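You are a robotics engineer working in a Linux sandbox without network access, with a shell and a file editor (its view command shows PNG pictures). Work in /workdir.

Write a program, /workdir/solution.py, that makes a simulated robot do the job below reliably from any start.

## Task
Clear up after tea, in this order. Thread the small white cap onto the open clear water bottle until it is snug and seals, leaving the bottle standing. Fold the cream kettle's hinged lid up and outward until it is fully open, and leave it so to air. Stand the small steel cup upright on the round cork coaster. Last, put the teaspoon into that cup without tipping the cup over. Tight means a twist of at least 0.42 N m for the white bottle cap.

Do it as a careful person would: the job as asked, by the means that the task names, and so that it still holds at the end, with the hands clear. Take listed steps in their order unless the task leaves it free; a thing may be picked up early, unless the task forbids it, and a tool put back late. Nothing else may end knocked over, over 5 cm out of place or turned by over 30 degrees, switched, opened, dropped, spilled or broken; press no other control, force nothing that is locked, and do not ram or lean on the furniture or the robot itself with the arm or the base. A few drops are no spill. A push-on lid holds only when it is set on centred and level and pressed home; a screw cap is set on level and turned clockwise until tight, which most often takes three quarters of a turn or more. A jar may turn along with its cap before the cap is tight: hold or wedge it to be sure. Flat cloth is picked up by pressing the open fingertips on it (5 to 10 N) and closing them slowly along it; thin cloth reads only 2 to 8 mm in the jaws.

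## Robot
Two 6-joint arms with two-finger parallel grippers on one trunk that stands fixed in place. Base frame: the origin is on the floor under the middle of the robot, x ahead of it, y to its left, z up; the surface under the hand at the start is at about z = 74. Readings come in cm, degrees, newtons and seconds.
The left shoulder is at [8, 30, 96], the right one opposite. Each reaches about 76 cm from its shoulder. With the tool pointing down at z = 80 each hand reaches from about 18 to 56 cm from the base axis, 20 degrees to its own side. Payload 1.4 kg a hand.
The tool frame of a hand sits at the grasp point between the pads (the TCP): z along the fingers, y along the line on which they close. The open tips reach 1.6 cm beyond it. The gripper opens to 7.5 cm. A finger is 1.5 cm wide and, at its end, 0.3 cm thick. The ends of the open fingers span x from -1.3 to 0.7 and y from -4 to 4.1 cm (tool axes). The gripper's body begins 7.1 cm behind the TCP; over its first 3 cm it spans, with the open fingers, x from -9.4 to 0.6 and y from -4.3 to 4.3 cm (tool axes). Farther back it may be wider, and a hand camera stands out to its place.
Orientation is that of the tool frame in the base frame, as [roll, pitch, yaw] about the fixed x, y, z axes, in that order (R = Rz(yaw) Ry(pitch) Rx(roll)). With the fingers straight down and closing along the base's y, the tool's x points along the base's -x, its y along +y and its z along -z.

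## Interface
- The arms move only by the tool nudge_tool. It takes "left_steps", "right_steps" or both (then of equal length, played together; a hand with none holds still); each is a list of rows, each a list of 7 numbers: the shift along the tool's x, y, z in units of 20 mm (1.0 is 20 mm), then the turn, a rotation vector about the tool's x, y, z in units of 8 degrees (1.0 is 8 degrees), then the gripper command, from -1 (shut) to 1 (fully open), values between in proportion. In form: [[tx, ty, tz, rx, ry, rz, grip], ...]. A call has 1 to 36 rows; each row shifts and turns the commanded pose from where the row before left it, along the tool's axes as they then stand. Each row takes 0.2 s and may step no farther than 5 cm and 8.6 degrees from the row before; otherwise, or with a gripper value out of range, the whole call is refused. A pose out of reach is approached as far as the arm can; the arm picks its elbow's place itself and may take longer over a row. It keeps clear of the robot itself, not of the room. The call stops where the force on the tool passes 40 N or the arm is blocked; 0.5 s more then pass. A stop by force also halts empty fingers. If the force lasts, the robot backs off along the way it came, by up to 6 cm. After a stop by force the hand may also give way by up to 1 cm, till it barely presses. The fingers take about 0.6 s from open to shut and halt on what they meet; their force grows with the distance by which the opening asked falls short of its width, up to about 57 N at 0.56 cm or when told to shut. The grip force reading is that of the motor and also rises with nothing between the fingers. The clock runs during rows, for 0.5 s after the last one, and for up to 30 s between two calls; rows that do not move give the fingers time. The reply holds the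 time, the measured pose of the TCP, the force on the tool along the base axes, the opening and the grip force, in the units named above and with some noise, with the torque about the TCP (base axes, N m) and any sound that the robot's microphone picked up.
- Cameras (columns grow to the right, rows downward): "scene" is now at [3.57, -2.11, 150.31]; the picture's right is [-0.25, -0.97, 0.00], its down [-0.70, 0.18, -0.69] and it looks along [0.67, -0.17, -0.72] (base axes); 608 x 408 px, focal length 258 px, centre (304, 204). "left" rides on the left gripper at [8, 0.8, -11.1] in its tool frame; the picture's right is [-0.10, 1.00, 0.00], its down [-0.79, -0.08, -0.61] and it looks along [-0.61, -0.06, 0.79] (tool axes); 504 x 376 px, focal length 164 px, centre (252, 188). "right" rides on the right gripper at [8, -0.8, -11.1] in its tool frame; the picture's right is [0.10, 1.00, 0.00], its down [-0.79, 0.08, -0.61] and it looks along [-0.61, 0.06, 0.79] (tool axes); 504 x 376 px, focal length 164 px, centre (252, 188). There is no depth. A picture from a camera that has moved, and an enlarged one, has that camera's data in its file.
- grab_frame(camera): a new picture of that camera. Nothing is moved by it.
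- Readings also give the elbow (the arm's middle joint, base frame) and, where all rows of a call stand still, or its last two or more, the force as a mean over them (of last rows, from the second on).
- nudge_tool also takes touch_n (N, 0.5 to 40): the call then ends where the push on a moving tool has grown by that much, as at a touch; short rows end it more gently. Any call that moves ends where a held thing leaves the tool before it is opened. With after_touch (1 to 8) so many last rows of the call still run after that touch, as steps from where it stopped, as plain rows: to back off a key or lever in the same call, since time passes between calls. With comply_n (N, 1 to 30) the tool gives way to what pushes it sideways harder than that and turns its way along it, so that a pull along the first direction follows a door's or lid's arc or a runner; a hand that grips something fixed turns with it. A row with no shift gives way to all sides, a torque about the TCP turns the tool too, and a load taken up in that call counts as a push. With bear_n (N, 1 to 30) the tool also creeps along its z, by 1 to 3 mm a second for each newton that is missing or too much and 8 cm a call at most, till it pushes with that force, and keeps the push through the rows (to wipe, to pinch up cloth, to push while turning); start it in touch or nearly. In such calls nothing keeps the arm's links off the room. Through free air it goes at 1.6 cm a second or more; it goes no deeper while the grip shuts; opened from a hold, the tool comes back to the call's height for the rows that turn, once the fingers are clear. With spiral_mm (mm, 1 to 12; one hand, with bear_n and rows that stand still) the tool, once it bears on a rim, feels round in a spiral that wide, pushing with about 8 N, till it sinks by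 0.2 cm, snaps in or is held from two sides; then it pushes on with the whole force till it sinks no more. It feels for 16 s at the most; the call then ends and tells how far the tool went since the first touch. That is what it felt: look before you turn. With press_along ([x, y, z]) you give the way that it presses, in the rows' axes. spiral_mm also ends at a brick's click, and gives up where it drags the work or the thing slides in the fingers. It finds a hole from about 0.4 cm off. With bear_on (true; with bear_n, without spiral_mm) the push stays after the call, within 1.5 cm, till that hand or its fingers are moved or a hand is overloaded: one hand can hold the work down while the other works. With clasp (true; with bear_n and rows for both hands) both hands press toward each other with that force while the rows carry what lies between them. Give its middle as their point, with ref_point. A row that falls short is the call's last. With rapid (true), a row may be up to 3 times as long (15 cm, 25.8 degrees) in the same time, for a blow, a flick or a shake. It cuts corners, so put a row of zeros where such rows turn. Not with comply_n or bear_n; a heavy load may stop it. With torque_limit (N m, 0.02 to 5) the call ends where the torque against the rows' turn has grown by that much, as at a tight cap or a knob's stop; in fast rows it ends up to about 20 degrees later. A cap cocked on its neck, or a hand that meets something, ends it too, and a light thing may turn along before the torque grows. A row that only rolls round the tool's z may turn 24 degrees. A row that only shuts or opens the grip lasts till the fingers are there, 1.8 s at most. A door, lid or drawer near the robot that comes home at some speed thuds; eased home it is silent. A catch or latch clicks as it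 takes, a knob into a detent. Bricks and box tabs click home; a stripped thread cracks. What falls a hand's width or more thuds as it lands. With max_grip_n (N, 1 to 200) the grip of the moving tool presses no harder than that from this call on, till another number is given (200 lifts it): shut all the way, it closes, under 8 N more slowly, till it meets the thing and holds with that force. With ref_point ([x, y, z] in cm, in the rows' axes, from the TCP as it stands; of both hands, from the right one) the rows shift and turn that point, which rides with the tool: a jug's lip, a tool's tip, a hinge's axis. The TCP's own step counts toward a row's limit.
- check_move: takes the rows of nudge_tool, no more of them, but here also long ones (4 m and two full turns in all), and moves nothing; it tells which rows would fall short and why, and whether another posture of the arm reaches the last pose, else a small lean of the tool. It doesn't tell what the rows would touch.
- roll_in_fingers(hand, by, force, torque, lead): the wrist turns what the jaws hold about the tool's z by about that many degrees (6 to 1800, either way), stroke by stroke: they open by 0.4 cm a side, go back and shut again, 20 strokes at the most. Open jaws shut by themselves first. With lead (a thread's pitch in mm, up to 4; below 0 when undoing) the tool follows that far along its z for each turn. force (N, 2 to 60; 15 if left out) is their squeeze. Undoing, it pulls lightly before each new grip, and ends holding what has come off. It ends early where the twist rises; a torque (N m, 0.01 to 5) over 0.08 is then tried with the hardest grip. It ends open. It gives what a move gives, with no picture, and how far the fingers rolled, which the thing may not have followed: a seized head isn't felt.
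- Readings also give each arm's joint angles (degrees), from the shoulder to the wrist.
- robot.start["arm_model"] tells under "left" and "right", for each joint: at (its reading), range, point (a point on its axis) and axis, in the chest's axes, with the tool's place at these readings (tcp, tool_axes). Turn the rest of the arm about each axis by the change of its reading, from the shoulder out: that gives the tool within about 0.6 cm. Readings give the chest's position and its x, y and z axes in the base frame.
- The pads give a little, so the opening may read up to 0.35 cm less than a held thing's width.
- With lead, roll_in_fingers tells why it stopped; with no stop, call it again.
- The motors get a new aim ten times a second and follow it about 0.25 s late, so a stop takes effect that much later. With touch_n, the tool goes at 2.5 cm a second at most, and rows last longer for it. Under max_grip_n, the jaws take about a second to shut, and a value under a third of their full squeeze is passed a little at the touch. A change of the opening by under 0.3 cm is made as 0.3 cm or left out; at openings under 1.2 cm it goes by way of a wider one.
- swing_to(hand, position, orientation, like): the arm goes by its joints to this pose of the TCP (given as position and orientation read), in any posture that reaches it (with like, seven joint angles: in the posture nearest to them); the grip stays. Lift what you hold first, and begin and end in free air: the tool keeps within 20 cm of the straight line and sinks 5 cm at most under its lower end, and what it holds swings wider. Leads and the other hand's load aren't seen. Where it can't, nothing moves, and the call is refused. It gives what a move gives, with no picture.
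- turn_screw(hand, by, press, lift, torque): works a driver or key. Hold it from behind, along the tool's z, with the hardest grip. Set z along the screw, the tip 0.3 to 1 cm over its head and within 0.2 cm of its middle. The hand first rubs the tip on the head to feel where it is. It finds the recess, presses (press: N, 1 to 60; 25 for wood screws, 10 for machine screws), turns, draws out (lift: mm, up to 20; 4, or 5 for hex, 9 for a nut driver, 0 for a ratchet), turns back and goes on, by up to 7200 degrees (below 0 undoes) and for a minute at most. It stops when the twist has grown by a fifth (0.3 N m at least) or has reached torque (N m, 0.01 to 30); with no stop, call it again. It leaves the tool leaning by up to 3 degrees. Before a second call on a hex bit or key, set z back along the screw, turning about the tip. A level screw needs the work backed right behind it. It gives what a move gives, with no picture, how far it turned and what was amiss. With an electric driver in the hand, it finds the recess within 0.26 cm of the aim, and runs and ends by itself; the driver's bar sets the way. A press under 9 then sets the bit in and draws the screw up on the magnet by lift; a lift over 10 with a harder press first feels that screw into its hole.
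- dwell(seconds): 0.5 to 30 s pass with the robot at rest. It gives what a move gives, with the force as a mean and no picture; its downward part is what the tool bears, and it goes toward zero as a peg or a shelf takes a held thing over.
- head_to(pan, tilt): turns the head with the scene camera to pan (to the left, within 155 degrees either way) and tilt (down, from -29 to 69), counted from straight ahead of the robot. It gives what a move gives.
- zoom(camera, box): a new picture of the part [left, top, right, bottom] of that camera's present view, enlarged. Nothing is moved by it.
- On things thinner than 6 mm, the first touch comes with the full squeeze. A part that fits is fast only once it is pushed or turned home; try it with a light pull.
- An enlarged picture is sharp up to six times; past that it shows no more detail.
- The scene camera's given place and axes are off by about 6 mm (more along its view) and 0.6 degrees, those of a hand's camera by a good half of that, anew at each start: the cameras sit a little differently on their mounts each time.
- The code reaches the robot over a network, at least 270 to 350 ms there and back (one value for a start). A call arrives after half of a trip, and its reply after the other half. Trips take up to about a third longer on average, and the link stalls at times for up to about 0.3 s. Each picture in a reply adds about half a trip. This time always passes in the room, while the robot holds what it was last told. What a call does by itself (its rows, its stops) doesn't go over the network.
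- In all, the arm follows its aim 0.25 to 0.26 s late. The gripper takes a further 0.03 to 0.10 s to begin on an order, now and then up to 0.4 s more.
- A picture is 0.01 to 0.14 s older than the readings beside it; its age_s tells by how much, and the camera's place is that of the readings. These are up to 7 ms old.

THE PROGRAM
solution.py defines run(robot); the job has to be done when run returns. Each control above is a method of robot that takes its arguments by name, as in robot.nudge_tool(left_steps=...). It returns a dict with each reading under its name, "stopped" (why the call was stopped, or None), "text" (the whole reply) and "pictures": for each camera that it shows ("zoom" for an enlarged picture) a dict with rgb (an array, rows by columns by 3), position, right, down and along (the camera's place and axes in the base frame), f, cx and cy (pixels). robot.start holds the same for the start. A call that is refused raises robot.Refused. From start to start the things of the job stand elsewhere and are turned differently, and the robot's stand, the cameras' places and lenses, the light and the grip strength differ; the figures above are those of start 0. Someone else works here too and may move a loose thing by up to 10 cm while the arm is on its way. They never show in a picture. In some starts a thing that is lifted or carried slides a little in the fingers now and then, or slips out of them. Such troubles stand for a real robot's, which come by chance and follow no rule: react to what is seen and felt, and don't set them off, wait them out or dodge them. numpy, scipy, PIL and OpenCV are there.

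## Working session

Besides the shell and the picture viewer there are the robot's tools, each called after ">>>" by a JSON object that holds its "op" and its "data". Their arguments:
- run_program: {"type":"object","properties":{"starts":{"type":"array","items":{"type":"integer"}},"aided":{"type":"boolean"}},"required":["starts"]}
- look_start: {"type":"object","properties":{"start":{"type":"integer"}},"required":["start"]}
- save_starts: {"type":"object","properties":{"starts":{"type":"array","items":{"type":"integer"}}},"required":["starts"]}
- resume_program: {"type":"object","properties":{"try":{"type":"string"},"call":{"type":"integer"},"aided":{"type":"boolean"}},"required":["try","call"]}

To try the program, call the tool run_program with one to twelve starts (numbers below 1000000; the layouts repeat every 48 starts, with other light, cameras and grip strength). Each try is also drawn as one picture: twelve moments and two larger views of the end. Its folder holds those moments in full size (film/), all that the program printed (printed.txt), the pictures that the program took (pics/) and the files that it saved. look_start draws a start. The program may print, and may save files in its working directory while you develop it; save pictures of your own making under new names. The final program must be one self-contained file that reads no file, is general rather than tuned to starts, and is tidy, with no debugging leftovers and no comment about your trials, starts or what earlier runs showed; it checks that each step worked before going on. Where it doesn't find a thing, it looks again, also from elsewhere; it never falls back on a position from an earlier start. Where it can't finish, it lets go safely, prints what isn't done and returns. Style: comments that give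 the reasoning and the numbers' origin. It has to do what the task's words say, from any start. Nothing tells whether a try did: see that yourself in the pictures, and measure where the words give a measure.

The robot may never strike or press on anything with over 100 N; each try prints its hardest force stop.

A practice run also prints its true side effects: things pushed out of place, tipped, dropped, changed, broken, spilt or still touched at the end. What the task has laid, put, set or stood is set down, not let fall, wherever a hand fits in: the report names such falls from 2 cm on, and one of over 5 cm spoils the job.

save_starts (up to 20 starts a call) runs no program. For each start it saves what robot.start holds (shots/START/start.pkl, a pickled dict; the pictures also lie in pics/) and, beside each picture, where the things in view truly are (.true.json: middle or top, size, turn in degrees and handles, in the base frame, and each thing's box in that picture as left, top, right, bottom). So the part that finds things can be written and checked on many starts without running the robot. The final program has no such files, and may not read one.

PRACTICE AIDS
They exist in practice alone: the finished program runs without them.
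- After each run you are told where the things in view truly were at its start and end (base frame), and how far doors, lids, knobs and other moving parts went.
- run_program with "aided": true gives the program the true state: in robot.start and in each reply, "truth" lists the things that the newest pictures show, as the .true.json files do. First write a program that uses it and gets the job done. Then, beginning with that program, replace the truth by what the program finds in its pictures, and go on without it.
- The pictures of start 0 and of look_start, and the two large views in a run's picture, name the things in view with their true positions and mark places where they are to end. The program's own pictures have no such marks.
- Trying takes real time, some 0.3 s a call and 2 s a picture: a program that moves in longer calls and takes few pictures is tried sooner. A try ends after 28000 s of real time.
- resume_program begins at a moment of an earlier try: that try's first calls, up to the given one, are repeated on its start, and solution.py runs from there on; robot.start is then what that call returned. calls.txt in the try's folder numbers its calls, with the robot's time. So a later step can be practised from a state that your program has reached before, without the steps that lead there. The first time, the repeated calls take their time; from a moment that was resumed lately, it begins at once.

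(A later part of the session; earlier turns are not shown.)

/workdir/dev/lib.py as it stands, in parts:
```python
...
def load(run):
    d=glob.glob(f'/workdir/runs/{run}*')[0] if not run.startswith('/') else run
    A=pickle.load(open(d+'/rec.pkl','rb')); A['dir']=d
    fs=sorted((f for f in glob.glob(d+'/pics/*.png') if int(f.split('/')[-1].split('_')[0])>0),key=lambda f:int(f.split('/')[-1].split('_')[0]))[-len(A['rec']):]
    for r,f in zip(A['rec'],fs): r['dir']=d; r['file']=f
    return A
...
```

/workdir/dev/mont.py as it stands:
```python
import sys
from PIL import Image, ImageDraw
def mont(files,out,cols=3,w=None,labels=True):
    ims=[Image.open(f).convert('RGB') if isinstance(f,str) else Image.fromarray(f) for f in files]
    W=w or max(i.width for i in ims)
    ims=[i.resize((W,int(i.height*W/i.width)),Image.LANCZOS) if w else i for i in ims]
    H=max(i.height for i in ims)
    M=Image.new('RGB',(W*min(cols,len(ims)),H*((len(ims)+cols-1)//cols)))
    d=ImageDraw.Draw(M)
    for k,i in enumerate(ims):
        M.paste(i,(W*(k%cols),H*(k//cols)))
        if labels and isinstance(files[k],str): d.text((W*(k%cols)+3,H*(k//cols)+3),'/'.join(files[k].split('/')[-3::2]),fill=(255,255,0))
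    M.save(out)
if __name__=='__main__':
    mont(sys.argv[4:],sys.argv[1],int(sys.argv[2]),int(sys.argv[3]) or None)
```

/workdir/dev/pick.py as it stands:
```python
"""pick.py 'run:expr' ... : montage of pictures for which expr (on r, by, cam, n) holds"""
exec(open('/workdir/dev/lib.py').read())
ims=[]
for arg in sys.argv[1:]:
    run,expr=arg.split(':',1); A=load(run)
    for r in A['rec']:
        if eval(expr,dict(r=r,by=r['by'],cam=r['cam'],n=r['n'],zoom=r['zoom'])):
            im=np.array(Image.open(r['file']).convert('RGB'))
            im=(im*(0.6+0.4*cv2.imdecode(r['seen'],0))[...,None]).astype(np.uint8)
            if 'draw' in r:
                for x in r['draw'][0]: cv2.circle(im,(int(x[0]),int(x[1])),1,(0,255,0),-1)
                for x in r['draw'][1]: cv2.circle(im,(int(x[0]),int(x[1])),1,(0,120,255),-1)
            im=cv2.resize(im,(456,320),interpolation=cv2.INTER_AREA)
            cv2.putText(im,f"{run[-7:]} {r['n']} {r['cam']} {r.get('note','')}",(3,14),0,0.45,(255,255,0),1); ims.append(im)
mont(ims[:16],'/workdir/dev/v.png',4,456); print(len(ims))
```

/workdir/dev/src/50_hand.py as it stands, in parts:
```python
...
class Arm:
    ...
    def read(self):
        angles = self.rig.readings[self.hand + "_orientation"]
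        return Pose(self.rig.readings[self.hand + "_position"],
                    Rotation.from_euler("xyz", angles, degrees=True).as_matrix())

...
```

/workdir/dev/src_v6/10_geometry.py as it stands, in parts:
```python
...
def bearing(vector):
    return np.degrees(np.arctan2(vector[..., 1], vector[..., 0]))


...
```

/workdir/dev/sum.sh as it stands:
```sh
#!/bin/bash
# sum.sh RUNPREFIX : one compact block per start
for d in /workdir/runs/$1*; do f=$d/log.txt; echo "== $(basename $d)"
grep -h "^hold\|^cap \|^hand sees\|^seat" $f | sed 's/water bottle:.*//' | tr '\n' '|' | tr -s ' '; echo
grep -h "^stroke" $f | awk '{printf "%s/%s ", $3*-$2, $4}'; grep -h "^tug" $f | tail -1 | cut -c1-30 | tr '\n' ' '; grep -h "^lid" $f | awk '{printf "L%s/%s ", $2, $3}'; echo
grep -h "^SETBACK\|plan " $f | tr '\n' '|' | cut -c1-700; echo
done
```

```bash
cd /workdir && dev/sum.sh 030 | cut -c1-520; python3 dev/pick.py "030_start2:'see_lid' in by and n<400" "030_start12:'see_lid' in by and n<330" "030_start8:'see_lid' in by and n<420"
```

```text
== 030_start11
hold 22.0 79.0 10.0 1.26 -1.1|hand sees bottle [-0.16 -0.62 0.64] [-0.23 0.48 0. ] 0.76 0.93 |cap -50.0 0.0 80.0 -35.0|seat 0.2 [ 0.03 0.09 -0.9 ]|
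114.64/0.09 114.73/0.09 114.74/0.05 110.34/0.81 8.93/0.91 tug 18.0 3.16 2.18 None L86.0/0.16 L86.0/0.16 L82.0/0.89 L82.0/0.85 L82.0/0.89 
cup plan right 0.0 0.0 1.0 30.0 2.85|spoon plan left 180.0 0.0 90.0 3.1|

== 030_start12
hold 46.0 91.0 12.7 0.89 0.39|hand sees bottle [-0.6 0.24 0.32] [ 0.22 -0.43 0. ] 0.89 0.84 |cap -40.0 45.0 5.0 -60.0|seat 0.2 [ 0.19 -0.16 -0.42]|seat 0.4 [ 0.21 0.02 -0.59]|
64.4/0.13 64.44/0.13 64.13/0.1 63.8/0.17 64.04/0.07 63.88/0.16 61.42/0.69 9.79/0.81 7.4/1.44 tug 26.0 5.2 2.2 None L72.0/0.16 L72.0/0.16 L82.0/0.42 L82.0/0.45 L82.0/0.31 L82.0/0.24 L82.0/0.24 L82.0/0.24 L82.0/0.24 L82.0/0.24 L82.0/0.24 L82.0/0.24 L82.0/0.23 L80.0/0.24 L82.0/0.24 L82.0/0.24 L80.0/0.23 L82.0/0.24 L82.0/0.24 L82.0/0.24 L82.0/0.24 L82.0/0.24 L82.0/0.23 L82.0/0.24 L80.0/0.24 L82.0/0.24 L80.0/0.24 
cup plan right -75.0 0.0 -1.0 0.0 2.85|spoon plan right 180.0 0.0 -105.0 3.1|SETBACK the knob isn't between the fingers|SETBACK the knob isn't between the fingers|SETBACK the knob isn't between the fingers|SETBACK the knob isn't between the fingers|SETBACK the knob isn't between the fingers|SETBACK the knob isn't between the fingers|SETBACK the knob isn't between the fingers|SETBACK the knob isn't between the fingers|SETBACK the knob isn't between the fingers|SETBACK the knob isn't between the fingers|SETBACK the k

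== 030_start2
hold 46.0 91.0 12.7 1.01 -0.09|hand sees bottle [-0.39 0.25 0.21] [ 0.48 -0.49 0. ] 0.87 0.8 |cap -30.0 40.0 5.0 -70.0|seat 0.2 [ 0.26 -0.02 0.16]|seat 0.4 [ 0.14 0.1 -0.78]|
75.06/0.02 74.22/0.15 74.17/0.11 74.02/0.18 73.71/0.17 73.43/0.37 19.47/0.78 9.81/0.89 tug 18.0 3.92 2.2 None L84.0/0.12 L84.0/0.12 L80.0/0.87 L80.0/0.89 L82.0/0.32 L82.0/0.28 L82.0/0.28 L80.0/0.27 L82.0/0.28 L82.0/0.28 L82.0/0.27 L82.0/0.28 L82.0/0.27 L82.0/0.28 L82.0/0.29 L82.0/0.28 L82.0/0.28 L80.0/0.27 L82.0/0.28 L82.0/0.27 L82.0/0.28 L82.0/0.27 L82.0/0.28 L82.0/0.29 L82.0/0.27 L82.0/0.28 L82.0/0.27 
cup plan right -15.0 0.0 -1.0 0.0 2.63|spoon plan right 0.0 0.0 120.0 2.55|SETBACK the spoon slipped out of the fingers|SETBACK the knob isn't between the fingers|SETBACK the knob isn't between the fingers|SETBACK the knob isn't between the fingers|SETBACK the knob isn't between the fingers|SETBACK the knob isn't between the fingers|SETBACK the knob isn't between the fingers|SETBACK the knob isn't between the fingers|SETBACK the knob isn't between the fingers|SETBACK the knob isn't between the fingers|SETBACK the k

== 030_start4
hold 38.0 79.0 10.0 1.6 -1.12|hand sees bottle [-0.53 -0.09 0.21] [0.12 0.02 0. ] 0.98 1.0 |cap -40.0 0.0 95.0 -25.0|seat 0.2 [ 0.1 -0.17 -0.15]|seat 0.4 [-0.07 0.15 -0.98]|
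119.59/0.09 119.79/0.06 119.78/0.12 101.19/0.82 9.4/0.84 tug 20.0 4.3 2.21 None L64.0/0.06 L64.0/0.06 L84.0/0.75 L84.0/0.6 L84.0/0.65 
cup plan left 30.0 0.0 1.0 45.0 2.56|spoon plan left 180.0 0.0 90.0 2.24|

== 030_start5
hold 30.0 79.0 10.0 1.18 -1.17|hand sees bottle [-0.15 -0.37 0.17] [-0.52 0.26 0. ] 0.75 1.0 |cap 0.0 0.0 80.0 -35.0|seat 0.2 [ 0.17 -0.03 -0.2 ]|seat 0.4 [ 0. 0.13 -1. ]|
114.44/0.08 114.25/0.12 114.35/0.11 102.45/0.79 8.94/0.89 tug 16.0 3.84 2.2 None L64.0/0.09 L64.0/0.09 L82.0/0.87 L84.0/0.66 L82.0/0.85 
cup plan right -60.0 0.0 -1.0 0.0 2.39|spoon plan left 180.0 0.0 75.0 2.72|

== 030_start8
hold 14.0 91.0 12.7 1.28 0.72|hand sees bottle [ 0.36 -0.1 0.59] [-0.03 -0.5 -0. ] 0.73 0.82 |hold 14.0 91.0 12.7 1.3 0.72|hand sees bottle [ 0.26 -0.11 0.59] [-0.04 -0.45 0. ] 0.75 0.82 |hold 14.0 91.0 12.7 1.31 0.72|hand sees bottle [ 0.23 -0.02 0.6 ] [-0.07 -0.52 -0. ] 0.72 0.83 |hold 14.0 91.0 12.7 1.31 0.72|hand sees bottle [ 0.27 -0.08 0.74] [-0.09 -0.45 0. ] 0.76 0.84 |hold 14.0 91.0 12.7 1.33 0.72|hand sees bottle [ 0.03 -0.23 0.66] [ 0.51 -1.01 0. ] 0.85 0.83 |cap -60.0 35.0 -15.0 -60.0|seat 0.2 [ 0.11 -0.
44.79/0.12 44.25/0.11 44.42/0.04 44.52/0.13 44.65/0.11 44.28/0.11 44.55/0.14 44.22/0.12 44.51/0.18 41.98/0.67 9.2/0.95 7.22/1.34 tug 8.0 2.15 2.26 None L88.0/0.1 L88.0/0.1 L90.0/0.14 L90.0/0.14 L82.0/0.35 L80.0/0.26 L78.0/0.24 L80.0/0.23 L78.0/0.23 L80.0/0.24 L78.0/0.24 L78.0/0.23 L78.0/0.24 L80.0/0.23 L78.0/0.24 L80.0/0.23 L80.0/0.24 L78.0/0.23 L78.0/0.24 L78.0/0.24 L80.0/0.24 
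SETBACK there is no safe way to screw the cap on|SETBACK there is no safe way to screw the cap on|SETBACK there is no safe way to screw the cap on|SETBACK there is no safe way to screw the cap on|SETBACK the knob slipped from the fingers|SETBACK the knob isn't between the fingers|SETBACK the knob isn't between the fingers|SETBACK the knob isn't between the fingers|SETBACK the knob isn't between the fingers|SETBACK the knob isn't between the fingers|SETBACK the knob isn't between the fingers|SETBACK the knob isn't b

22
```

View /workdir/dev/v.png

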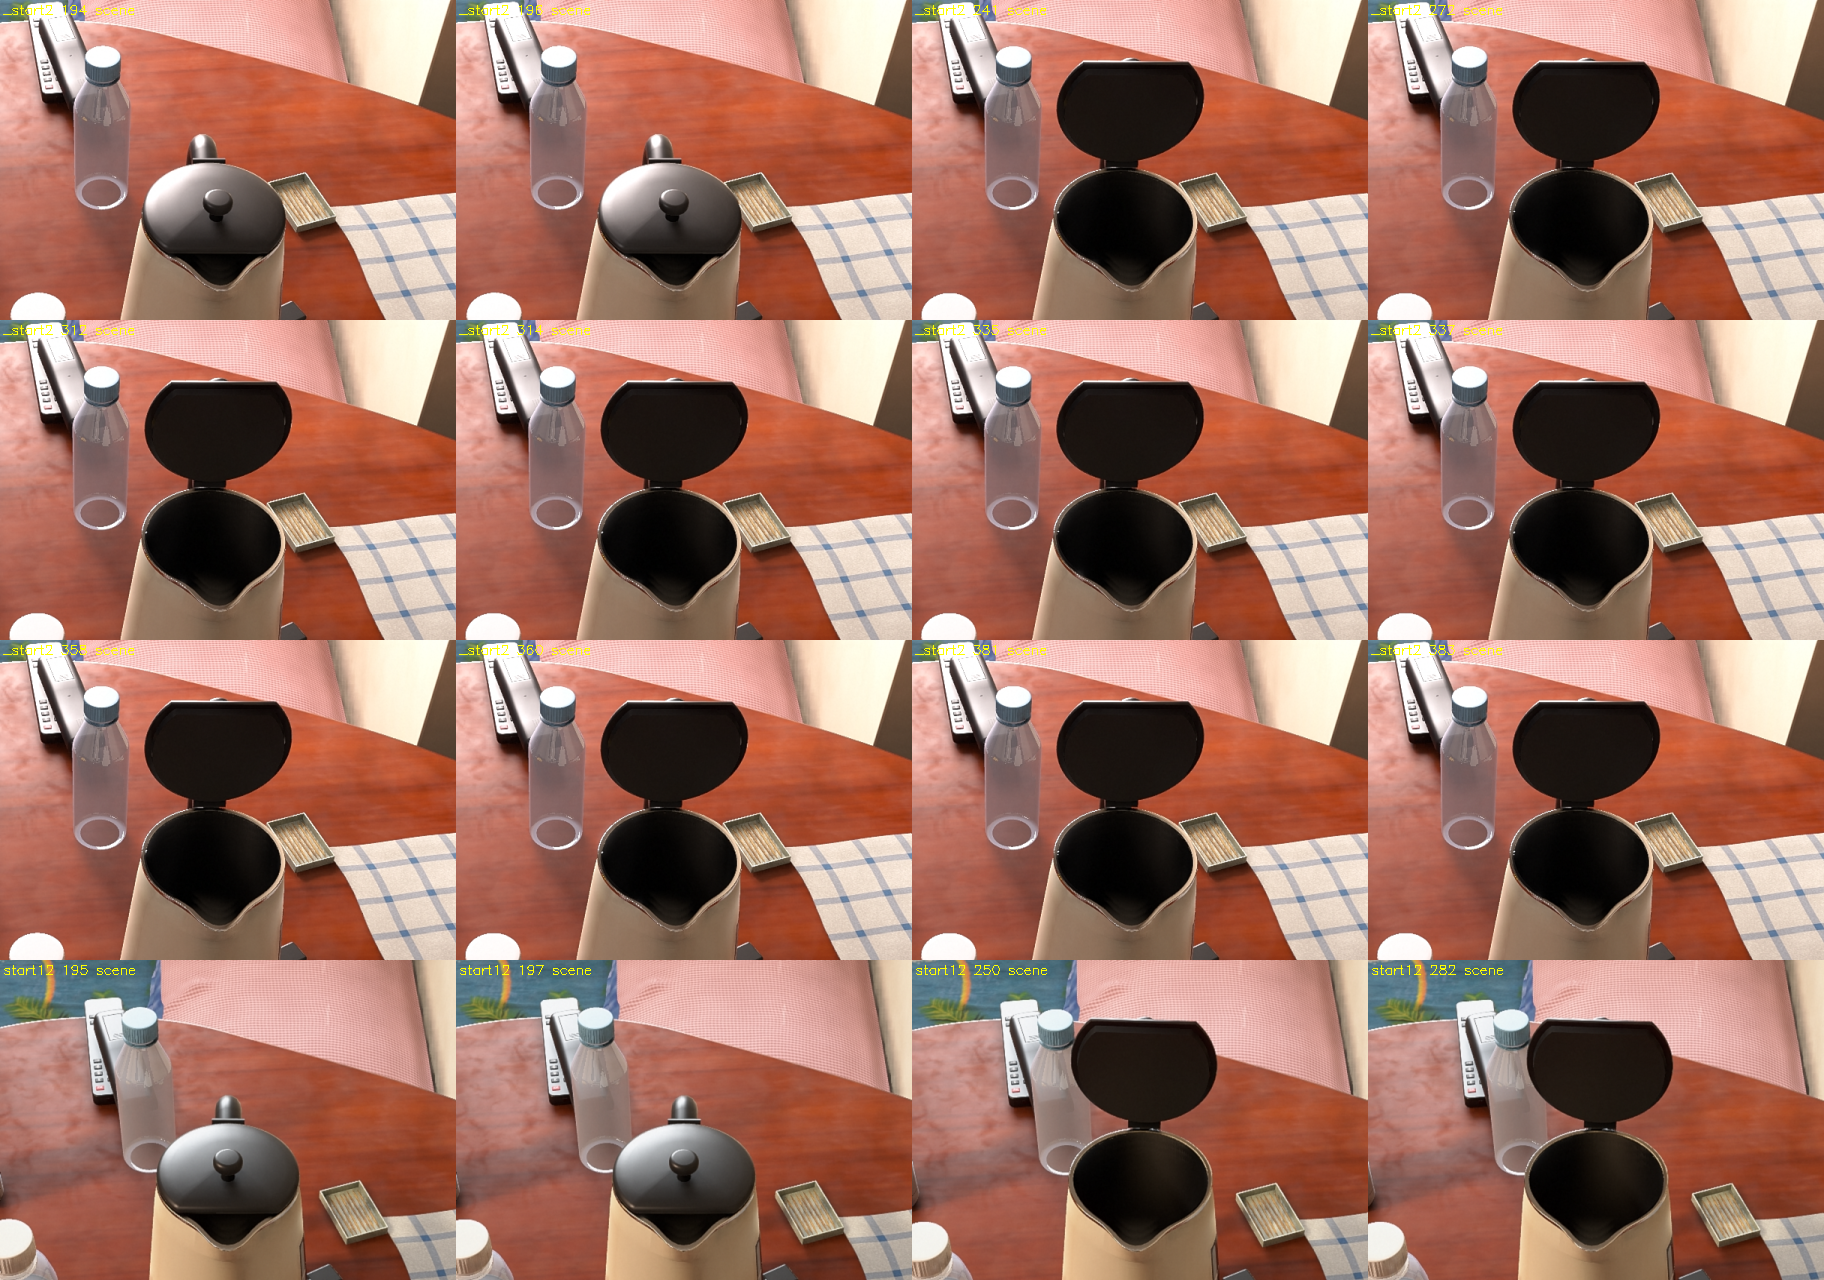

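```bash
cd /workdir && python3 - <<'E'
exec(open('/workdir/dev/lib.py').read())
for run in ('030_start2','030_start12','030_start8'):
    A=load(run); print(run,[(r['n'],r['thing'][0][:2].round(1).tolist(),round(float(bearing(r['thing'][1][:,0])),1)) for r in A['rec'] if r.get('name')=='kettle'][:9])
E
grep -n "^stroke" runs/030_start12/log.txt | tail -3 | cut -c1-200; n=$(grep -n "^stroke" runs/030_start12/log.txt | tail -3 | head -1 | cut -d: -f1); sed -n "$((n-3)),$((n+20))p" runs/030_start12/log.txt | cut -c1-140
echo; n=$(grep -n "^take the knob" runs/030_start8/log.txt | head -1 | cut -d: -f1); sed -n "$n,$((n+75))p" runs/030_start8/log.txt | grep -v "^spot" | cut -c1-200
```

```text
030_start2 [(38, [66.2, -10.0], -0.4), (49, [66.2, -10.0], -0.3), (187, [66.2, -10.0], -0.3), (195, [66.2, -10.0], -0.3), (200, [66.2, -10.0], -0.3), (236, [66.2, -10.1], -1.3), (267, [66.2, -10.1], -1.6), (292, [65.5, -10.0], 20.2), (305, [66.2, -10.1], 13.0)]
030_start12 [(38, [67.6, 0.1], -0.4), (49, [67.6, 0.1], -0.4), (190, [67.6, 0.1], -0.4), (196, [67.6, 0.1], -0.3), (200, [67.6, 0.2], -0.3), (245, [67.9, 0.4], -11.3), (277, [67.9, 0.4], 3.4), (307, [67.9, 0.4], 11.0), (313, [67.9, 0.4], 16.5)]
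030_start8 [(39, [61.1, -2.2], -0.5), (50, [61.1, -2.2], -0.8), (69, [61.1, -2.1], -1.2), (80, [61.1, -2.2], -0.8), (100, [61.1, -2.1], -1.2), (115, [61.1, -2.2], -0.8), (136, [61.1, -2.1], -1.1), (147, [61.1, -2.2], -0.8), (176, [61.1, -2.1], -1.2)]
151:stroke -1.0 61.42 0.69 [ 0.21  0.36 -0.24] 4.2 water bottle:[62.5, 18.2, 83.1] y-110.0 t4 white bottle cap:[63.1, 18.4, 91.5] y140.0 t4
159:stroke -1.0 9.79 0.81 [ 0.11  0.51 -0.19] 4.2 water bottle:[62.4, 18.3, 83.1] y-110.0 t4 white bottle cap:[62.9, 18.6, 91.4] y132.0 t4
167:stroke -1.0 7.4 1.44 [ 0.15  0.56 -0.11] 4.2 water bottle:[62.4, 18.3, 83.1] y-112.0 t4 white bottle cap:[62.9, 18.7, 91.4] y128.0 t4
  #164 269.4 l n=2 [62.26 19.77 92.32] F [-8.2, -1.0, 1.7] T [-0.23, -0.04, 0.61] g 4.2 42.7  
  #165 270.8 l n=2 [62.27 19.88 92.29] F [-9.8, -0.7, 0.5] T [-0.22, 0.06, 0.63] g 4.2 42.3  
  #166 271.9 l n=1 [62.29 19.78 92.34] F [-4.6, -0.3, 2.2] T [-0.21, 0.03, 0.69] g 4.2 42.5  
stroke -1.0 61.42 0.69 [ 0.21  0.36 -0.24] 4.2 water bottle:[62.5, 18.2, 83.1] y-110.0 t4 white bottle cap:[63.1, 18.4, 91.5] y140.0 t4
  #167 273.0 l n=1 [62.34 19.83 92.39] F [-3.1, 0.5, 2.1] T [0.12, -0.17, 0.22] g 4.2 42.3  
  #168 274.2 l n=1 [62.23 19.88 91.94] F [1.5, -0.4, 1.8] T [0.02, 0.09, 0.04] g 5.6 0.1  
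  #169 277.3 l n=11 [61.74 18.45 92.45] F [-6.3, 2.5, 0.1] T [-0.02, -0.03, -0.09] g 5.6 0.0  
  #170 278.3 l n=1 [61.65 18.67 92.52] F [1.2, 0.7, -1.4] T [0.05, -0.03, 0.03] g 5.6 0.0  
  #171 279.4 l n=1 [61.7  18.45 92.54] F [6.3, -2.1, 0.6] T [0.05, 0.04, 0.03] g 5.6 0.0  
  #172 280.8 l n=1 [61.69 18.64 92.47] F [5.4, -2.0, 1.8] T [0.06, 0.11, 0.06] g 4.2 43.1 {'max_grip_n': 45} 
  #173 282.7 l n=5 [61.75 19.18 92.39] F [5.3, -3.0, 3.7] T [0.17, -0.01, 0.81] g 4.2 42.7  
stroke -1.0 9.79 0.81 [ 0.11  0.51 -0.19] 4.2 water bottle:[62.4, 18.3, 83.1] y-110.0 t4 white bottle cap:[62.9, 18.6, 91.4] y132.0 t4
  #174 283.7 l n=1 [61.78 19.22 92.4 ] F [-3.9, -1.2, 1.2] T [0.12, -0.13, 0.19] g 4.2 42.8  
  #175 285.0 l n=1 [61.81 19.37 92.39] F [-1.6, -0.4, 0.7] T [0.01, -0.1, 0.12] g 5.6 0.0  
  #176 286.2 l n=2 [61.66 18.64 92.44] F [-10.1, 3.3, -1.1] T [0.05, -0.05, -0.08] g 5.6 0.0  
  #177 287.2 l n=1 [61.7  18.49 92.87] F [3.0, -1.1, 1.1] T [0.01, 0.02, -0.06] g 5.6 0.1  
  #178 288.2 l n=1 [61.69 18.5  92.57] F [-2.1, 1.2, -0.6] T [-0.02, -0.01, 0.01] g 5.6 0.1  
  #179 289.9 l n=1 [61.72 18.72 92.55] F [-2.9, 1.0, -0.2] T [0.01, -0.04, 0.04] g 4.2 44.1 {'max_grip_n': 45} 
  #180 291.7 l n=5 [61.79 19.19 92.47] F [0.8, -4.4, 3.5] T [0.29, -0.03, 1.44] g 4.2 43.6  
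stroke -1.0 7.4 1.44 [ 0.15  0.56 -0.11] 4.2 water bottle:[62.4, 18.3, 83.1] y-112.0 t4 white bottle cap:[62.9, 18.7, 91.4] y128.0 t4
  #181 292.7 l n=1 [61.81 19.21 92.48] F [-6.5, 0.5, 1.8] T [0.16, -0.1, 0.32] g 4.17 42.7  
  #182 294.0 l n=1 [61.81 19.17 92.5 ] F [-1.8, -1.2, 0.4] T [-0.06, -0.07, 0.1] g 5.56 0.0  
  #183 296.4 l n=8 [56.95 19.36 97.01] F [5.6, 0.1, 0.2] T [-0.02, -0.06, -0.08] g 5.56 0.0  
  #184 297.5 r n=1 [61.99 17.73 86.98] F [-3.4, -2.6, 1.5] T [0.06, -0.13, 0.0] g 6.4 31.5  

take the knob right 25.0 70.0 3.3
press left -55.0 82.0 0.89
prop left -40.0 86.0 2.46
push right 25.0 82.0 2.38
  #357 544.6 r n=1 [ 26.83 -38.03  97.04] F [0.3, 0.3, -0.8] T [-0.01, -0.06, 0.03] g 4.99 0.0  
  #358 549.8 r n=22 [56.18 -4.02 98.55] F [-3.9, -3.3, -0.5] T [0.0, 0.07, -0.03] g 4.99 0.0  
again kettle scene [61.1  -2.18 74.  ] [61.11 -2.23 74.  ] 0.89 0.66 kettle:[64.1, -1.2, 83.8] y0.0 t0
  #360 552.8 r n=8 [59.62 -2.36 96.47] F [-4.4, -1.0, 0.0] T [0.04, 0.01, -0.02] g 4.99 0.0  
  #361 553.9 r n=1 [59.58 -2.27 96.36] F [-0.1, 1.2, 2.7] T [-0.02, 0.02, -0.01] g 4.99 0.1  
  #362 555.2 r n=1 [59.61 -2.38 96.32] F [-0.1, 0.4, 2.2] T [-0.13, 0.16, -0.1] g 2.26 52.9 {'max_grip_n': 200} 
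  #363 557.4 l n=1 [26.88 37.99 96.8 ] F [1.1, -0.3, -0.4] T [0.01, -0.03, 0.04] g 0.08 0.0  
  #364 562.9 l n=23 [51.91  3.02 96.49] F [-2.4, 1.2, 2.2] T [0.05, 0.15, 0.0] g 0.08 0.1  
  #365 565.4 l n=8 [53.99 -0.13 94.78] F [-4.5, 2.8, 2.0] T [0.06, 0.0, -0.08] g 0.08 0.0  
  #366 567.0 l n=4 [53.89 -0.15 94.3 ] F [0.7, 1.9, 5.7] T [0.03, 0.08, -0.11] g 0.08 0.1  
  #367 569.3 r n=7 [59.66 -2.37 96.52] F [-0.2, -0.4, -0.8] T [0.0, 0.11, 0.07] g 2.26 53.4 {'rapid': True} 
tug 6.0 0.19 2.26 None
  #368 570.5 l n=2 [53.87 -0.16 94.2 ] F [-2.2, 2.1, 5.5] T [-0.06, 0.02, -0.07] g 0.08 0.2  
  #369 572.8 r n=7 [59.66 -2.41 96.53] F [0.6, 0.3, -1.0] T [-0.03, 0.01, -0.02] g 2.26 53.2 {'rapid': True} 
tug 8.0 0.2 2.26 None
  #370 574.1 l n=2 [53.82 -0.12 94.14] F [-2.9, 2.6, 8.6] T [0.0, 0.03, 0.0] g 0.08 0.3  
  #371 576.4 r n=7 [59.7  -2.47 96.54] F [-0.9, 0.8, -3.2] T [-0.04, -0.08, -0.2] g 2.26 53.5 {'rapid': True} 
tug 10.0 0.21 2.26 None
  #372 577.6 l n=2 [53.8  -0.15 94.05] F [-2.1, 1.8, 10.0] T [-0.05, 0.03, -0.02] g 0.08 0.0  
  #373 579.9 r n=7 [59.59 -2.31 96.49] F [-2.3, -1.2, -2.5] T [-0.05, 0.07, -0.01] g 2.26 53.3 {'rapid': True} 
tug 12.0 0.16 2.26 None
  #374 581.1 l n=2 [53.76 -0.13 93.91] F [-4.0, 3.9, 11.7] T [-0.08, -0.09, 0.07] g 0.08 0.3  
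  #375 583.4 r n=7 [59.62 -2.35 96.53] F [2.5, 2.3, -0.8] T [-0.09, 0.1, -0.04] g 2.26 52.9 {'rapid': True} 
tug 14.0 0.2 2.26 None
  #376 584.7 l n=2 [53.73 -0.14 93.84] F [-5.0, 4.1, 13.1] T [-0.02, -0.08, 0.0] g 0.08 0.1  
  #377 586.9 r n=7 [59.67 -2.45 96.49] F [1.2, 1.0, -0.4] T [-0.1, 0.07, -0.03] g 2.26 53.1 {'rapid': True} 
tug 16.0 0.16 2.26 None
  #378 588.2 l n=2 [53.7  -0.17 93.79] F [-3.9, 2.2, 14.0] T [-0.09, 0.01, -0.03] g 0.08 0.5  
  #379 590.4 r n=7 [59.58 -2.26 96.53] F [3.4, 2.1, -3.5] T [0.21, 0.11, 0.1] g 2.26 53.4 {'rapid': True} 
tug 18.0 0.21 2.26 None
  #380 591.7 l n=2 [53.68 -0.17 93.77] F [-1.5, 1.4, 15.8] T [-0.04, 0.03, -0.01] g 0.08 0.2  
  #381 594.0 r n=7 [59.66 -2.36 96.53] F [-1.5, -1.7, -2.7] T [0.04, -0.04, 0.0] g 2.26 52.4 {'rapid': True} 
tug 20.0 0.2 2.26 None
  #382 595.3 l n=2 [53.65 -0.15 93.67] F [-3.5, 3.0, 17.4] T [-0.14, -0.04, 0.03] g 0.08 0.9  
  #383 597.6 r n=7 [59.64 -2.3  96.51] F [0.8, -0.2, -0.8] T [-0.14, 0.05, 0.09] g 2.26 53.0 {'rapid': True} 
tug 22.0 0.18 2.26 None
  #384 598.8 l n=2 [53.51 -0.15 93.4 ] F [-4.8, 4.5, 19.0] T [-0.11, -0.15, 0.03] g 0.08 0.0  
  #385 601.4 r n=7 [ 61.35  -1.88 109.29] F [0.0, 0.0, -0.4] T [0.0, -0.08, -0.05] g 0.0 41.1 {'rapid': True} stopped in row 7 (right hand): the held thing left the tool; the commanded pose is now the
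tug 24.0 12.96 0.0 stopped in row 7 (right hand): the held thing left the tool; the commanded pose is now the measured one
SETBACK the knob slipped from the fingers
  #392 607.1 l n=1 [54.16 -0.21 94.38] F [-1.9, 1.5, -0.2] T [-0.05, -0.11, 0.04] g 0.08 0.2  
  #393 608.4 l n=1 [54.41 -0.07 94.42] F [-0.5, 1.6, 0.2] T [-0.06, -0.11, 0.0] g 2.46 0.0  
  #394 610.9 l n=8 [50.28  5.52 94.54] F [2.4, -2.2, -1.9] T [-0.01, -0.01, 0.07] g 2.46 0.0  
  #395 611.9 r n=1 [ 61.35  -1.87 109.27] F [-0.4, -0.9, 0.0] T [0.03, -0.03, -0.02] g 0.0 40.3  
  #396 613.2 r n=1 [ 61.35  -1.88 109.28] F [2.4, 0.7, 0.2] T [-0.02, 0.0, 0.01] g 2.42 0.0  
  #397 615.4 r n=7 [ 54.93  -4.76 108.96] F [4.5, 2.5, 0.3] T [-0.01, 0.02, 0.06] g 2.42 0.1  
  #398 620.7 l n=22 [26.95 37.94 98.46] F [0.4, -0.9, -3.3] T [0.0, -0.06, -0.06] g 2.46 0.0  
  #399 621.8 l n=1 [27.09 38.18 97.34] F [2.1, 0.7, 1.5] T [0.04, 0.06, 0.0] g 2.46 0.0  
  #400 627.0 r n=22 [ 27.   -38.09  97.19] F [0.5, 1.3, -2.9] T [-0.1, -0.02, -0.05] g 2.42 0.0  
lid 90.0 0.14 kettle:[64.2, -1.5, 83.8] y-1.0 t0 kettle lid:[61.5, -1.4, 94.2] yNone tNone
STEP open the kettle's lid
lid 90.0 0.14 kettle:[64.2, -1.5, 83.8] y-1.0 t0 kettle lid:[61.5, -1.4, 94.2] yNone tNone
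take the knob right 25.0 70.0 3.3
press left -55.0 82.0 0.89
prop left -40.0 86.0 2.46
push right 25.0 82.0 2.38
  #409 632.7 r n=1 [ 27.02 -38.09  97.27] F [2.5, 0.2, 0.2] T [-0.03, 0.02, 0.0] g 4.99 0.0  
  #410 638.5 r n=24 [56.2  -4.08 98.58] F [3.7, 0.4, 2.4] T [-0.13, 0.11, 0.03] g 4.99 0.0  
again kettle scene [61.21 -2.47 74.  ] [61.22 -2.49 74.  ] 0.89 0.63 kettle:[64.2, -1.5, 83.8] y-1.0 t0
  #412 641.5 r n=8 [59.49 -2.58 96.21] F [-5.0, -2.3, 0.3] T [-0.07, 0.01, 0.01] g 4.99 0.1  
  #413 642.8 r n=1 [59.72 -2.7  96.37] F [-4.1, -2.1, 1.8] T [-0.05, -0.12, -0.18] g 2.26 53.4 {'max_grip_n': 200} 
```

```bash
cd /workdir && for s in 11 12 2 4 5 8; do echo "== $s"; f=runs/030_start$s/log.txt; grep -h "^found" $f | head -6 | sed 's/ scene//' | awk '{printf "%s | ", $0}' | tr -s ' ' | cut -c1-520; echo; grep -h "^held bottle" $f | tail -1 | cut -c1-150;  grep -h "^stroke" $f | sed 's/.*\(\[[^]]*\]\) 4.* water bottle:\(.*\) white bottle cap:\(.*\)/\1 \2 \3/' | sed -n '1p;2p;$p'; done; n=$(grep -n "^hand sees" runs/030_start12/log.txt | cut -d: -f1); sed -n "$((n-3)),$((n+32))p" runs/030_start12/log.txt | cut -c1-170
```

```text
== 11
found kettle [61.03 -6.68 74. ] 0.94 1.0 kettle:[64.1, -7.1, 83.8] y0.0 t0 | found bottle [40.3 19.23 74. ] 0.92 1.0 water bottle:[40.5, 18.6, 82.9] y3.0 t0 | found coaster [42.16 -2.66 74. ] 0.98 1.0 coaster:[42.3, -3.1, 74.3] y-88.0 t0 | found cup [ 42.77 -36.34 74. ] 1.0 1.0 steel cup:[42.8, -36.4, 76.6] y-60.0 t0 | found spoon [30.48 -1.61 74. ] 0.96 1.0 teaspoon:[30.8, -2.0, 74.7] y69.0 t0 | found cap [50.92 19.54 74. ] 1.0 0.6 white bottle cap:[51.0, 18.9, 74.8] y-180.0 t0 | 

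held bottle [40.33 19.24 74.  ] [40.39 19.11 91.9 ] 0.65 0.34 water bottle:[40.5, 18.6, 83.0] y3.0 t0
[-0.27 -0.01 -0.19] [40.6, 18.6, 83.0] y2.0 t0 [40.6, 18.6, 91.7] y-169.0 t0
[-0.19 -0.09 -0.25] [40.6, 18.5, 83.0] y1.0 t1 [40.7, 18.5, 91.6] y77.0 t1
[-0.04 -0.21 -0.2 ] [40.8, 18.3, 83.0] y-5.0 t0 [40.8, 18.3, 91.3] y-153.0 t0
== 12
found kettle [67.61 0.13 74. ] 0.89 1.0 kettle:[70.5, 0.0, 83.8] y0.0 t0 | found bottle [62.66 18.6 74. ] 1.0 1.0 water bottle:[62.4, 18.3, 82.9] y-105.0 t0 | found coaster [51.49 4. 74. ] 0.92 1.0 coaster:[51.4, 3.8, 74.3] y146.0 t0 | found cup [ 52.54 -16.47 74. ] 1.0 1.0 steel cup:[52.4, -16.5, 76.6] y57.0 t0 | found spoon [36.89 1.23 74. ] 0.84 1.0 teaspoon:[37.0, 1.1, 74.7] y-101.0 t0 | found cap [57.58 26.33 74. ] 1.0 1.0 white bottle cap:[57.4, 26.0, 74.8] y-180.0 t0 | 

held bottle [62.66 18.6  74.  ] [62.63 18.59 91.9 ] 0.92 0.45 water bottle:[62.4, 18.3, 83.0] y-105.0 t0
[ 0.01  0.17 -0.25] [62.5, 18.2, 83.0] y-106.0 t2 [62.8, 18.2, 91.8] y161.0 t2
[ 0.05  0.14 -0.32] [62.5, 18.2, 83.0] y-106.0 t2 [62.8, 18.2, 91.7] y98.0 t2
[ 0.15  0.56 -0.11] [62.4, 18.3, 83.1] y-112.0 t4 [62.9, 18.7, 91.4] y128.0 t4
== 2
found kettle [ 66.16 -10. 74. ] 0.92 1.0 kettle:[68.5, -10.0, 83.8] y0.0 t0 | found bottle [56.91 4.38 74. ] 1.0 1.0 water bottle:[56.1, 4.3, 82.9] y-26.0 t0 | found coaster [ 47.24 -14.03 74. ] 1.0 1.0 coaster:[46.6, -14.1, 74.3] y19.0 t0 | found cup [ 53.26 -29. 74. ] 0.99 1.0 steel cup:[52.6, -29.0, 76.6] y-64.0 t0 | found spoon [ 33.55 -13.61 74. ] 0.88 1.0 teaspoon:[33.0, -13.7, 74.7] y62.0 t0 | found cap [56.21 16.2 74. ] 1.0 1.0 white bottle cap:[55.4, 16.0, 74.8] y-180.0 t0 | 

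held bottle [56.9   4.37 74.  ] [56.91  4.29 91.9 ] 0.94 0.56 water bottle:[56.1, 4.3, 83.0] y-26.0 t0
[ 0.18  0.16 -0.11] [56.2, 4.3, 83.0] y-27.0 t0 [56.3, 4.3, 91.8] y138.0 t1
[ 0.06  0.36 -0.36] [56.2, 4.4, 83.0] y-26.0 t0 [56.2, 4.4, 91.7] y64.0 t0
[-0.01  0.42 -0.2 ] [56.4, 4.3, 83.0] y-34.0 t0 [56.4, 4.4, 91.3] y101.0 t0
== 4
found kettle [61.17 -0.44 74. ] 0.9 1.0 kettle:[64.0, 0.0, 83.8] y0.0 t0 | found bottle [39.74 24.02 74. ] 0.93 1.0 water bottle:[39.5, 24.1, 82.9] y-91.0 t0 | found coaster [45.44 0.47 74. ] 0.96 1.0 coaster:[45.3, 0.8, 74.3] y-171.0 t0 | found cup [ 34.81 -18.19 74. ] 1.0 1.0 steel cup:[34.8, -17.7, 76.6] y147.0 t0 | found spoon [31.05 -4.03 74. ] 0.99 1.0 teaspoon:[31.1, -3.7, 74.7] y39.0 t0 | found cap [51.24 25.84 74. ] 1.0 0.66 white bottle cap:[50.9, 26.0, 74.8] y-180.0 t0 | 

held bottle [39.78 24.04 74.  ] [39.73 24.08 91.9 ] 0.67 0.38 water bottle:[39.5, 24.2, 83.0] y-91.0 t0
[-0.04 -0.03 -0.14] [39.6, 24.2, 83.0] y-92.0 t0 [39.6, 24.2, 91.7] y-169.0 t0
[-0.18  0.06 -0.13] [39.6, 24.2, 83.0] y-92.0 t1 [39.7, 24.1, 91.6] y73.0 t1
[ 0.09 -0.26 -0.1 ] [39.7, 24.1, 83.0] y-92.0 t0 [39.7, 24.1, 91.3] y-154.0 t0
== 5
found kettle [61.35 -5.38 74. ] 0.97 1.0 kettle:[64.4, -5.0, 83.8] y0.0 t0 | found bottle [38.79 8.64 74. ] 1.0 1.0 water bottle:[38.9, 8.8, 82.9] y59.0 t0 | found coaster [44.87 -6.84 74. ] 0.93 1.0 coaster:[45.0, -6.5, 74.3] y6.0 t0 | found cup [ 44.68 -28.28 74. ] 1.0 1.0 steel cup:[44.8, -27.7, 76.6] y5.0 t0 | found spoon [27.69 -7.41 74. ] 0.94 1.0 teaspoon:[28.0, -7.2, 74.7] y84.0 t0 | found cap [51.32 20.89 74. ] 1.0 1.0 white bottle cap:[51.3, 21.0, 74.8] y-180.0 t0 | 

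held bottle [38.79  8.65 74.  ] [38.76  8.71 91.9 ] 0.87 0.38 water bottle:[38.9, 8.8, 83.0] y59.0 t0
[-0.02  0.06 -0.29] [39.0, 8.8, 83.0] y58.0 t0 [39.0, 8.9, 91.7] y139.0 t1
[ 0.1  -0.08 -0.26] [39.1, 8.7, 83.0] y57.0 t1 [39.1, 8.7, 91.6] y25.0 t1
[ 0.27 -0.19 -0.22] [39.2, 8.5, 83.0] y55.0 t0 [39.3, 8.5, 91.3] y160.0 t1
== 8
found kettle [61.1 -2.18 74. ] 0.89 1.0 kettle:[64.1, -1.2, 83.8] y0.0 t0 | found bottle [58.77 12.54 74. ] 1.0 1.0 water bottle:[58.5, 13.4, 82.9] y-94.0 t0 | found coaster [44.34 -6.63 74. ] 0.94 1.0 coaster:[44.4, -5.8, 74.3] y-70.0 t0 | found cup [ 54.93 -21.74 74. ] 1.0 1.0 steel cup:[55.0, -20.7, 76.6] y-31.0 t0 | found spoon [34. -3.59 74. ] 0.92 1.0 teaspoon:[34.1, -2.9, 74.7] y82.0 t0 | found cap [51.3 24.06 74. ] 1.0 1.0 white bottle cap:[51.0, 24.8, 74.8] y-180.0 t0 | 

held bottle [58.72 12.58 74.  ] [58.65 12.52 91.9 ] 0.95 0.26 water bottle:[58.5, 13.4, 83.0] y-92.0 t0
[ 0.04  0.21 -0.09] [58.5, 13.4, 83.0] y-90.0 t0 [58.5, 13.4, 91.8] y-173.0 t0
[ 0.06  0.26 -0.16] [58.5, 13.4, 83.0] y-90.0 t0 [58.5, 13.4, 91.7] y143.0 t0
[-0.05  0.03 -0.16] [58.3, 13.0, 83.0] y-95.0 t1 [58.4, 13.1, 91.3] y136.0 t1
  #59 100.8 r n=2 [59.59 15.04 86.8 ] F [-5.8, -5.4, 2.4] T [0.01, -0.13, -0.01] g 7.49 0.0  
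  #60 101.8 r n=1 [59.57 15.17 86.6 ] F [-7.2, -6.0, 4.1] T [0.02, -0.11, 0.04] g 7.49 0.1  
  #61 102.9 r n=1 [59.49 15.19 86.39] F [0.0, 1.0, 1.3] T [-0.02, -0.02, 0.04] g 7.49 0.1  
hand sees bottle [-0.6   0.24  0.32] [ 0.22 -0.43  0.  ] 0.89 0.84 water bottle:[62.4, 18.3, 82.9] y-105.0 t0
  #64 104.9 r n=1 [58.75 14.75 85.56] F [9.3, 6.0, -6.9] T [-0.12, 0.05, 0.07] g 7.49 0.1  
  #65 106.0 r n=1 [58.89 14.87 86.86] F [3.5, 2.9, -2.6] T [-0.06, 0.02, 0.06] g 7.49 0.0  
  #66 108.3 r n=7 [61.71 17.77 87.76] F [-8.5, -7.1, 3.3] T [0.08, -0.07, 0.04] g 7.49 0.0  
  #67 109.5 r n=2 [61.74 17.72 86.79] F [-5.4, -5.6, 2.4] T [0.01, 0.02, 0.0] g 7.49 0.1  
  #68 110.8 r n=1 [61.73 17.79 86.83] F [-5.7, -5.5, 3.1] T [-0.02, -0.02, 0.03] g 6.44 34.4 {'max_grip_n': 40} 
held bottle [62.66 18.6  74.  ] [62.63 18.59 91.9 ] 0.92 0.45 water bottle:[62.4, 18.3, 83.0] y-105.0 t0
cap -40.0 45.0 5.0 -60.0
  #70 112.5 l n=1 [27.54 37.8  96.93] F [0.0, -0.4, -0.4] T [-0.06, -0.01, 0.02] g 6.51 0.1  
  #71 116.2 l n=14 [57.07 26.87 82.01] F [-6.5, -0.6, 1.8] T [0.04, 0.04, 0.06] g 6.51 0.1  
again cap left [57.57 26.34 74.  ] [57.58 26.24 74.  ] 1.0 1.0 white bottle cap:[57.4, 26.0, 74.8] y-180.0 t0
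  #74 118.9 l n=3 [56.87 26.76 78.55] F [1.9, 0.8, 1.6] T [-0.02, 0.06, -0.08] g 6.51 0.1  
again cap left [57.58 26.24 74.  ] [57.56 26.27 74.  ] 0.81 1.0 white bottle cap:[57.4, 26.0, 74.8] y-180.0 t0
  #77 121.8 l n=5 [56.67 26.93 75.81] F [-0.1, 0.4, 2.3] T [-0.01, 0.04, 0.0] g 6.51 0.2  
  #78 123.5 l n=1 [56.8  26.83 75.86] F [0.7, 1.1, 1.8] T [-0.04, 0.06, -0.08] g 4.23 43.9 {'max_grip_n': 45} 
  #79 125.1 l n=4 [56.82 26.98 78.62] F [-0.8, -0.6, -2.4] T [-0.02, -0.09, -0.01] g 4.23 43.3  
in hand cap 4.23 [np.float64(0.86), np.float64(0.86)] 0.76 [ 0.21 -0.01  0.13 -0.    8.92 -0.  ] [57.53 26.45 76.52] white bottle cap:[57.3, 25.9, 77.6] y-179.0 t2
  #81 129.3 l n=14 [61.36 18.35 96.06] F [-2.1, 1.2, 0.1] T [-0.01, -0.01, -0.09] g 4.23 43.3  
in hand cap 4.23 [np.float64(0.71), np.float64(0.45)] 0.71 [-0.06  0.01 -0.05 -0.    0.35 -0.  ] [62.56 18.5  94.22] white bottle cap:[62.3, 18.2, 95.1] y-135.0 t10
  #83 131.1 l n=2 [61.4  18.51 94.29] F [3.5, -2.0, 1.8] T [0.04, 0.09, 0.08] g 4.23 43.6  
  #84 133.3 l n=6 [61.61 18.3  93.4 ] F [-0.3, 0.2, 3.7] T [-0.1, 0.3, -0.01] g 4.23 43.4  
seat 0.2 [ 0.19 -0.16 -0.42]
  #85 141.1 l n=35 [61.62 18.51 93.23] F [-4.0, 3.3, 0.9] T [-0.21, 0.04, -0.25] g 4.23 43.2  
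seat 0.4 [ 0.21  0.02 -0.59]
  #86 142.2 l n=1 [61.6  18.6  93.23] F [-0.1, 0.5, 1.6] T [-0.07, 0.05, 0.01] g 4.23 43.2  
  #87 143.8 l n=1 [61.73 18.78 93.38] F [0.8, -0.2, 0.5] T [-0.05, -0.03, -0.01] g 5.63 0.0  
  #88 145.1 l n=2 [61.72 18.57 92.55] F [-12.1, 2.8, -1.9] T [0.04, -0.09, 0.04] g 5.63 0.1  
  #89 146.2 l n=1 [61.84 18.53 92.68] F [1.6, 0.0, -0.1] T [0.01, -0.02, -0.03] g 5.63 0.1  
  #90 147.3 l n=1 [61.58 18.44 92.54] F [2.6, -1.1, -0.4] T [-0.02, 0.0, -0.08] g 5.63 0.1  
  #91 148.7 l n=1 [61.55 18.48 92.52] F [1.3, -0.4, 0.3] T [-0.03, -0.08, -0.04] g 4.2 42.2 {'max_grip_n': 45} 
  #92 150.6 l n=5 [61.6  18.86 92.44] F [6.8, -2.5, 3.6] T [0.02, 0.07, 0.1] g 4.2 42.9  
  #93 152.2 l n=4 [61.67 19.11 92.35] F [-7.6, 0.5, 2.0] T [-0.03, -0.34, 0.12] g 4.2 42.7  
  #94 153.9 l n=4 [61.73 19.34 92.33] F [-8.1, 1.0, 0.2] T [-0.04, -0.11, 0.08] g 4.2 43.3  
```

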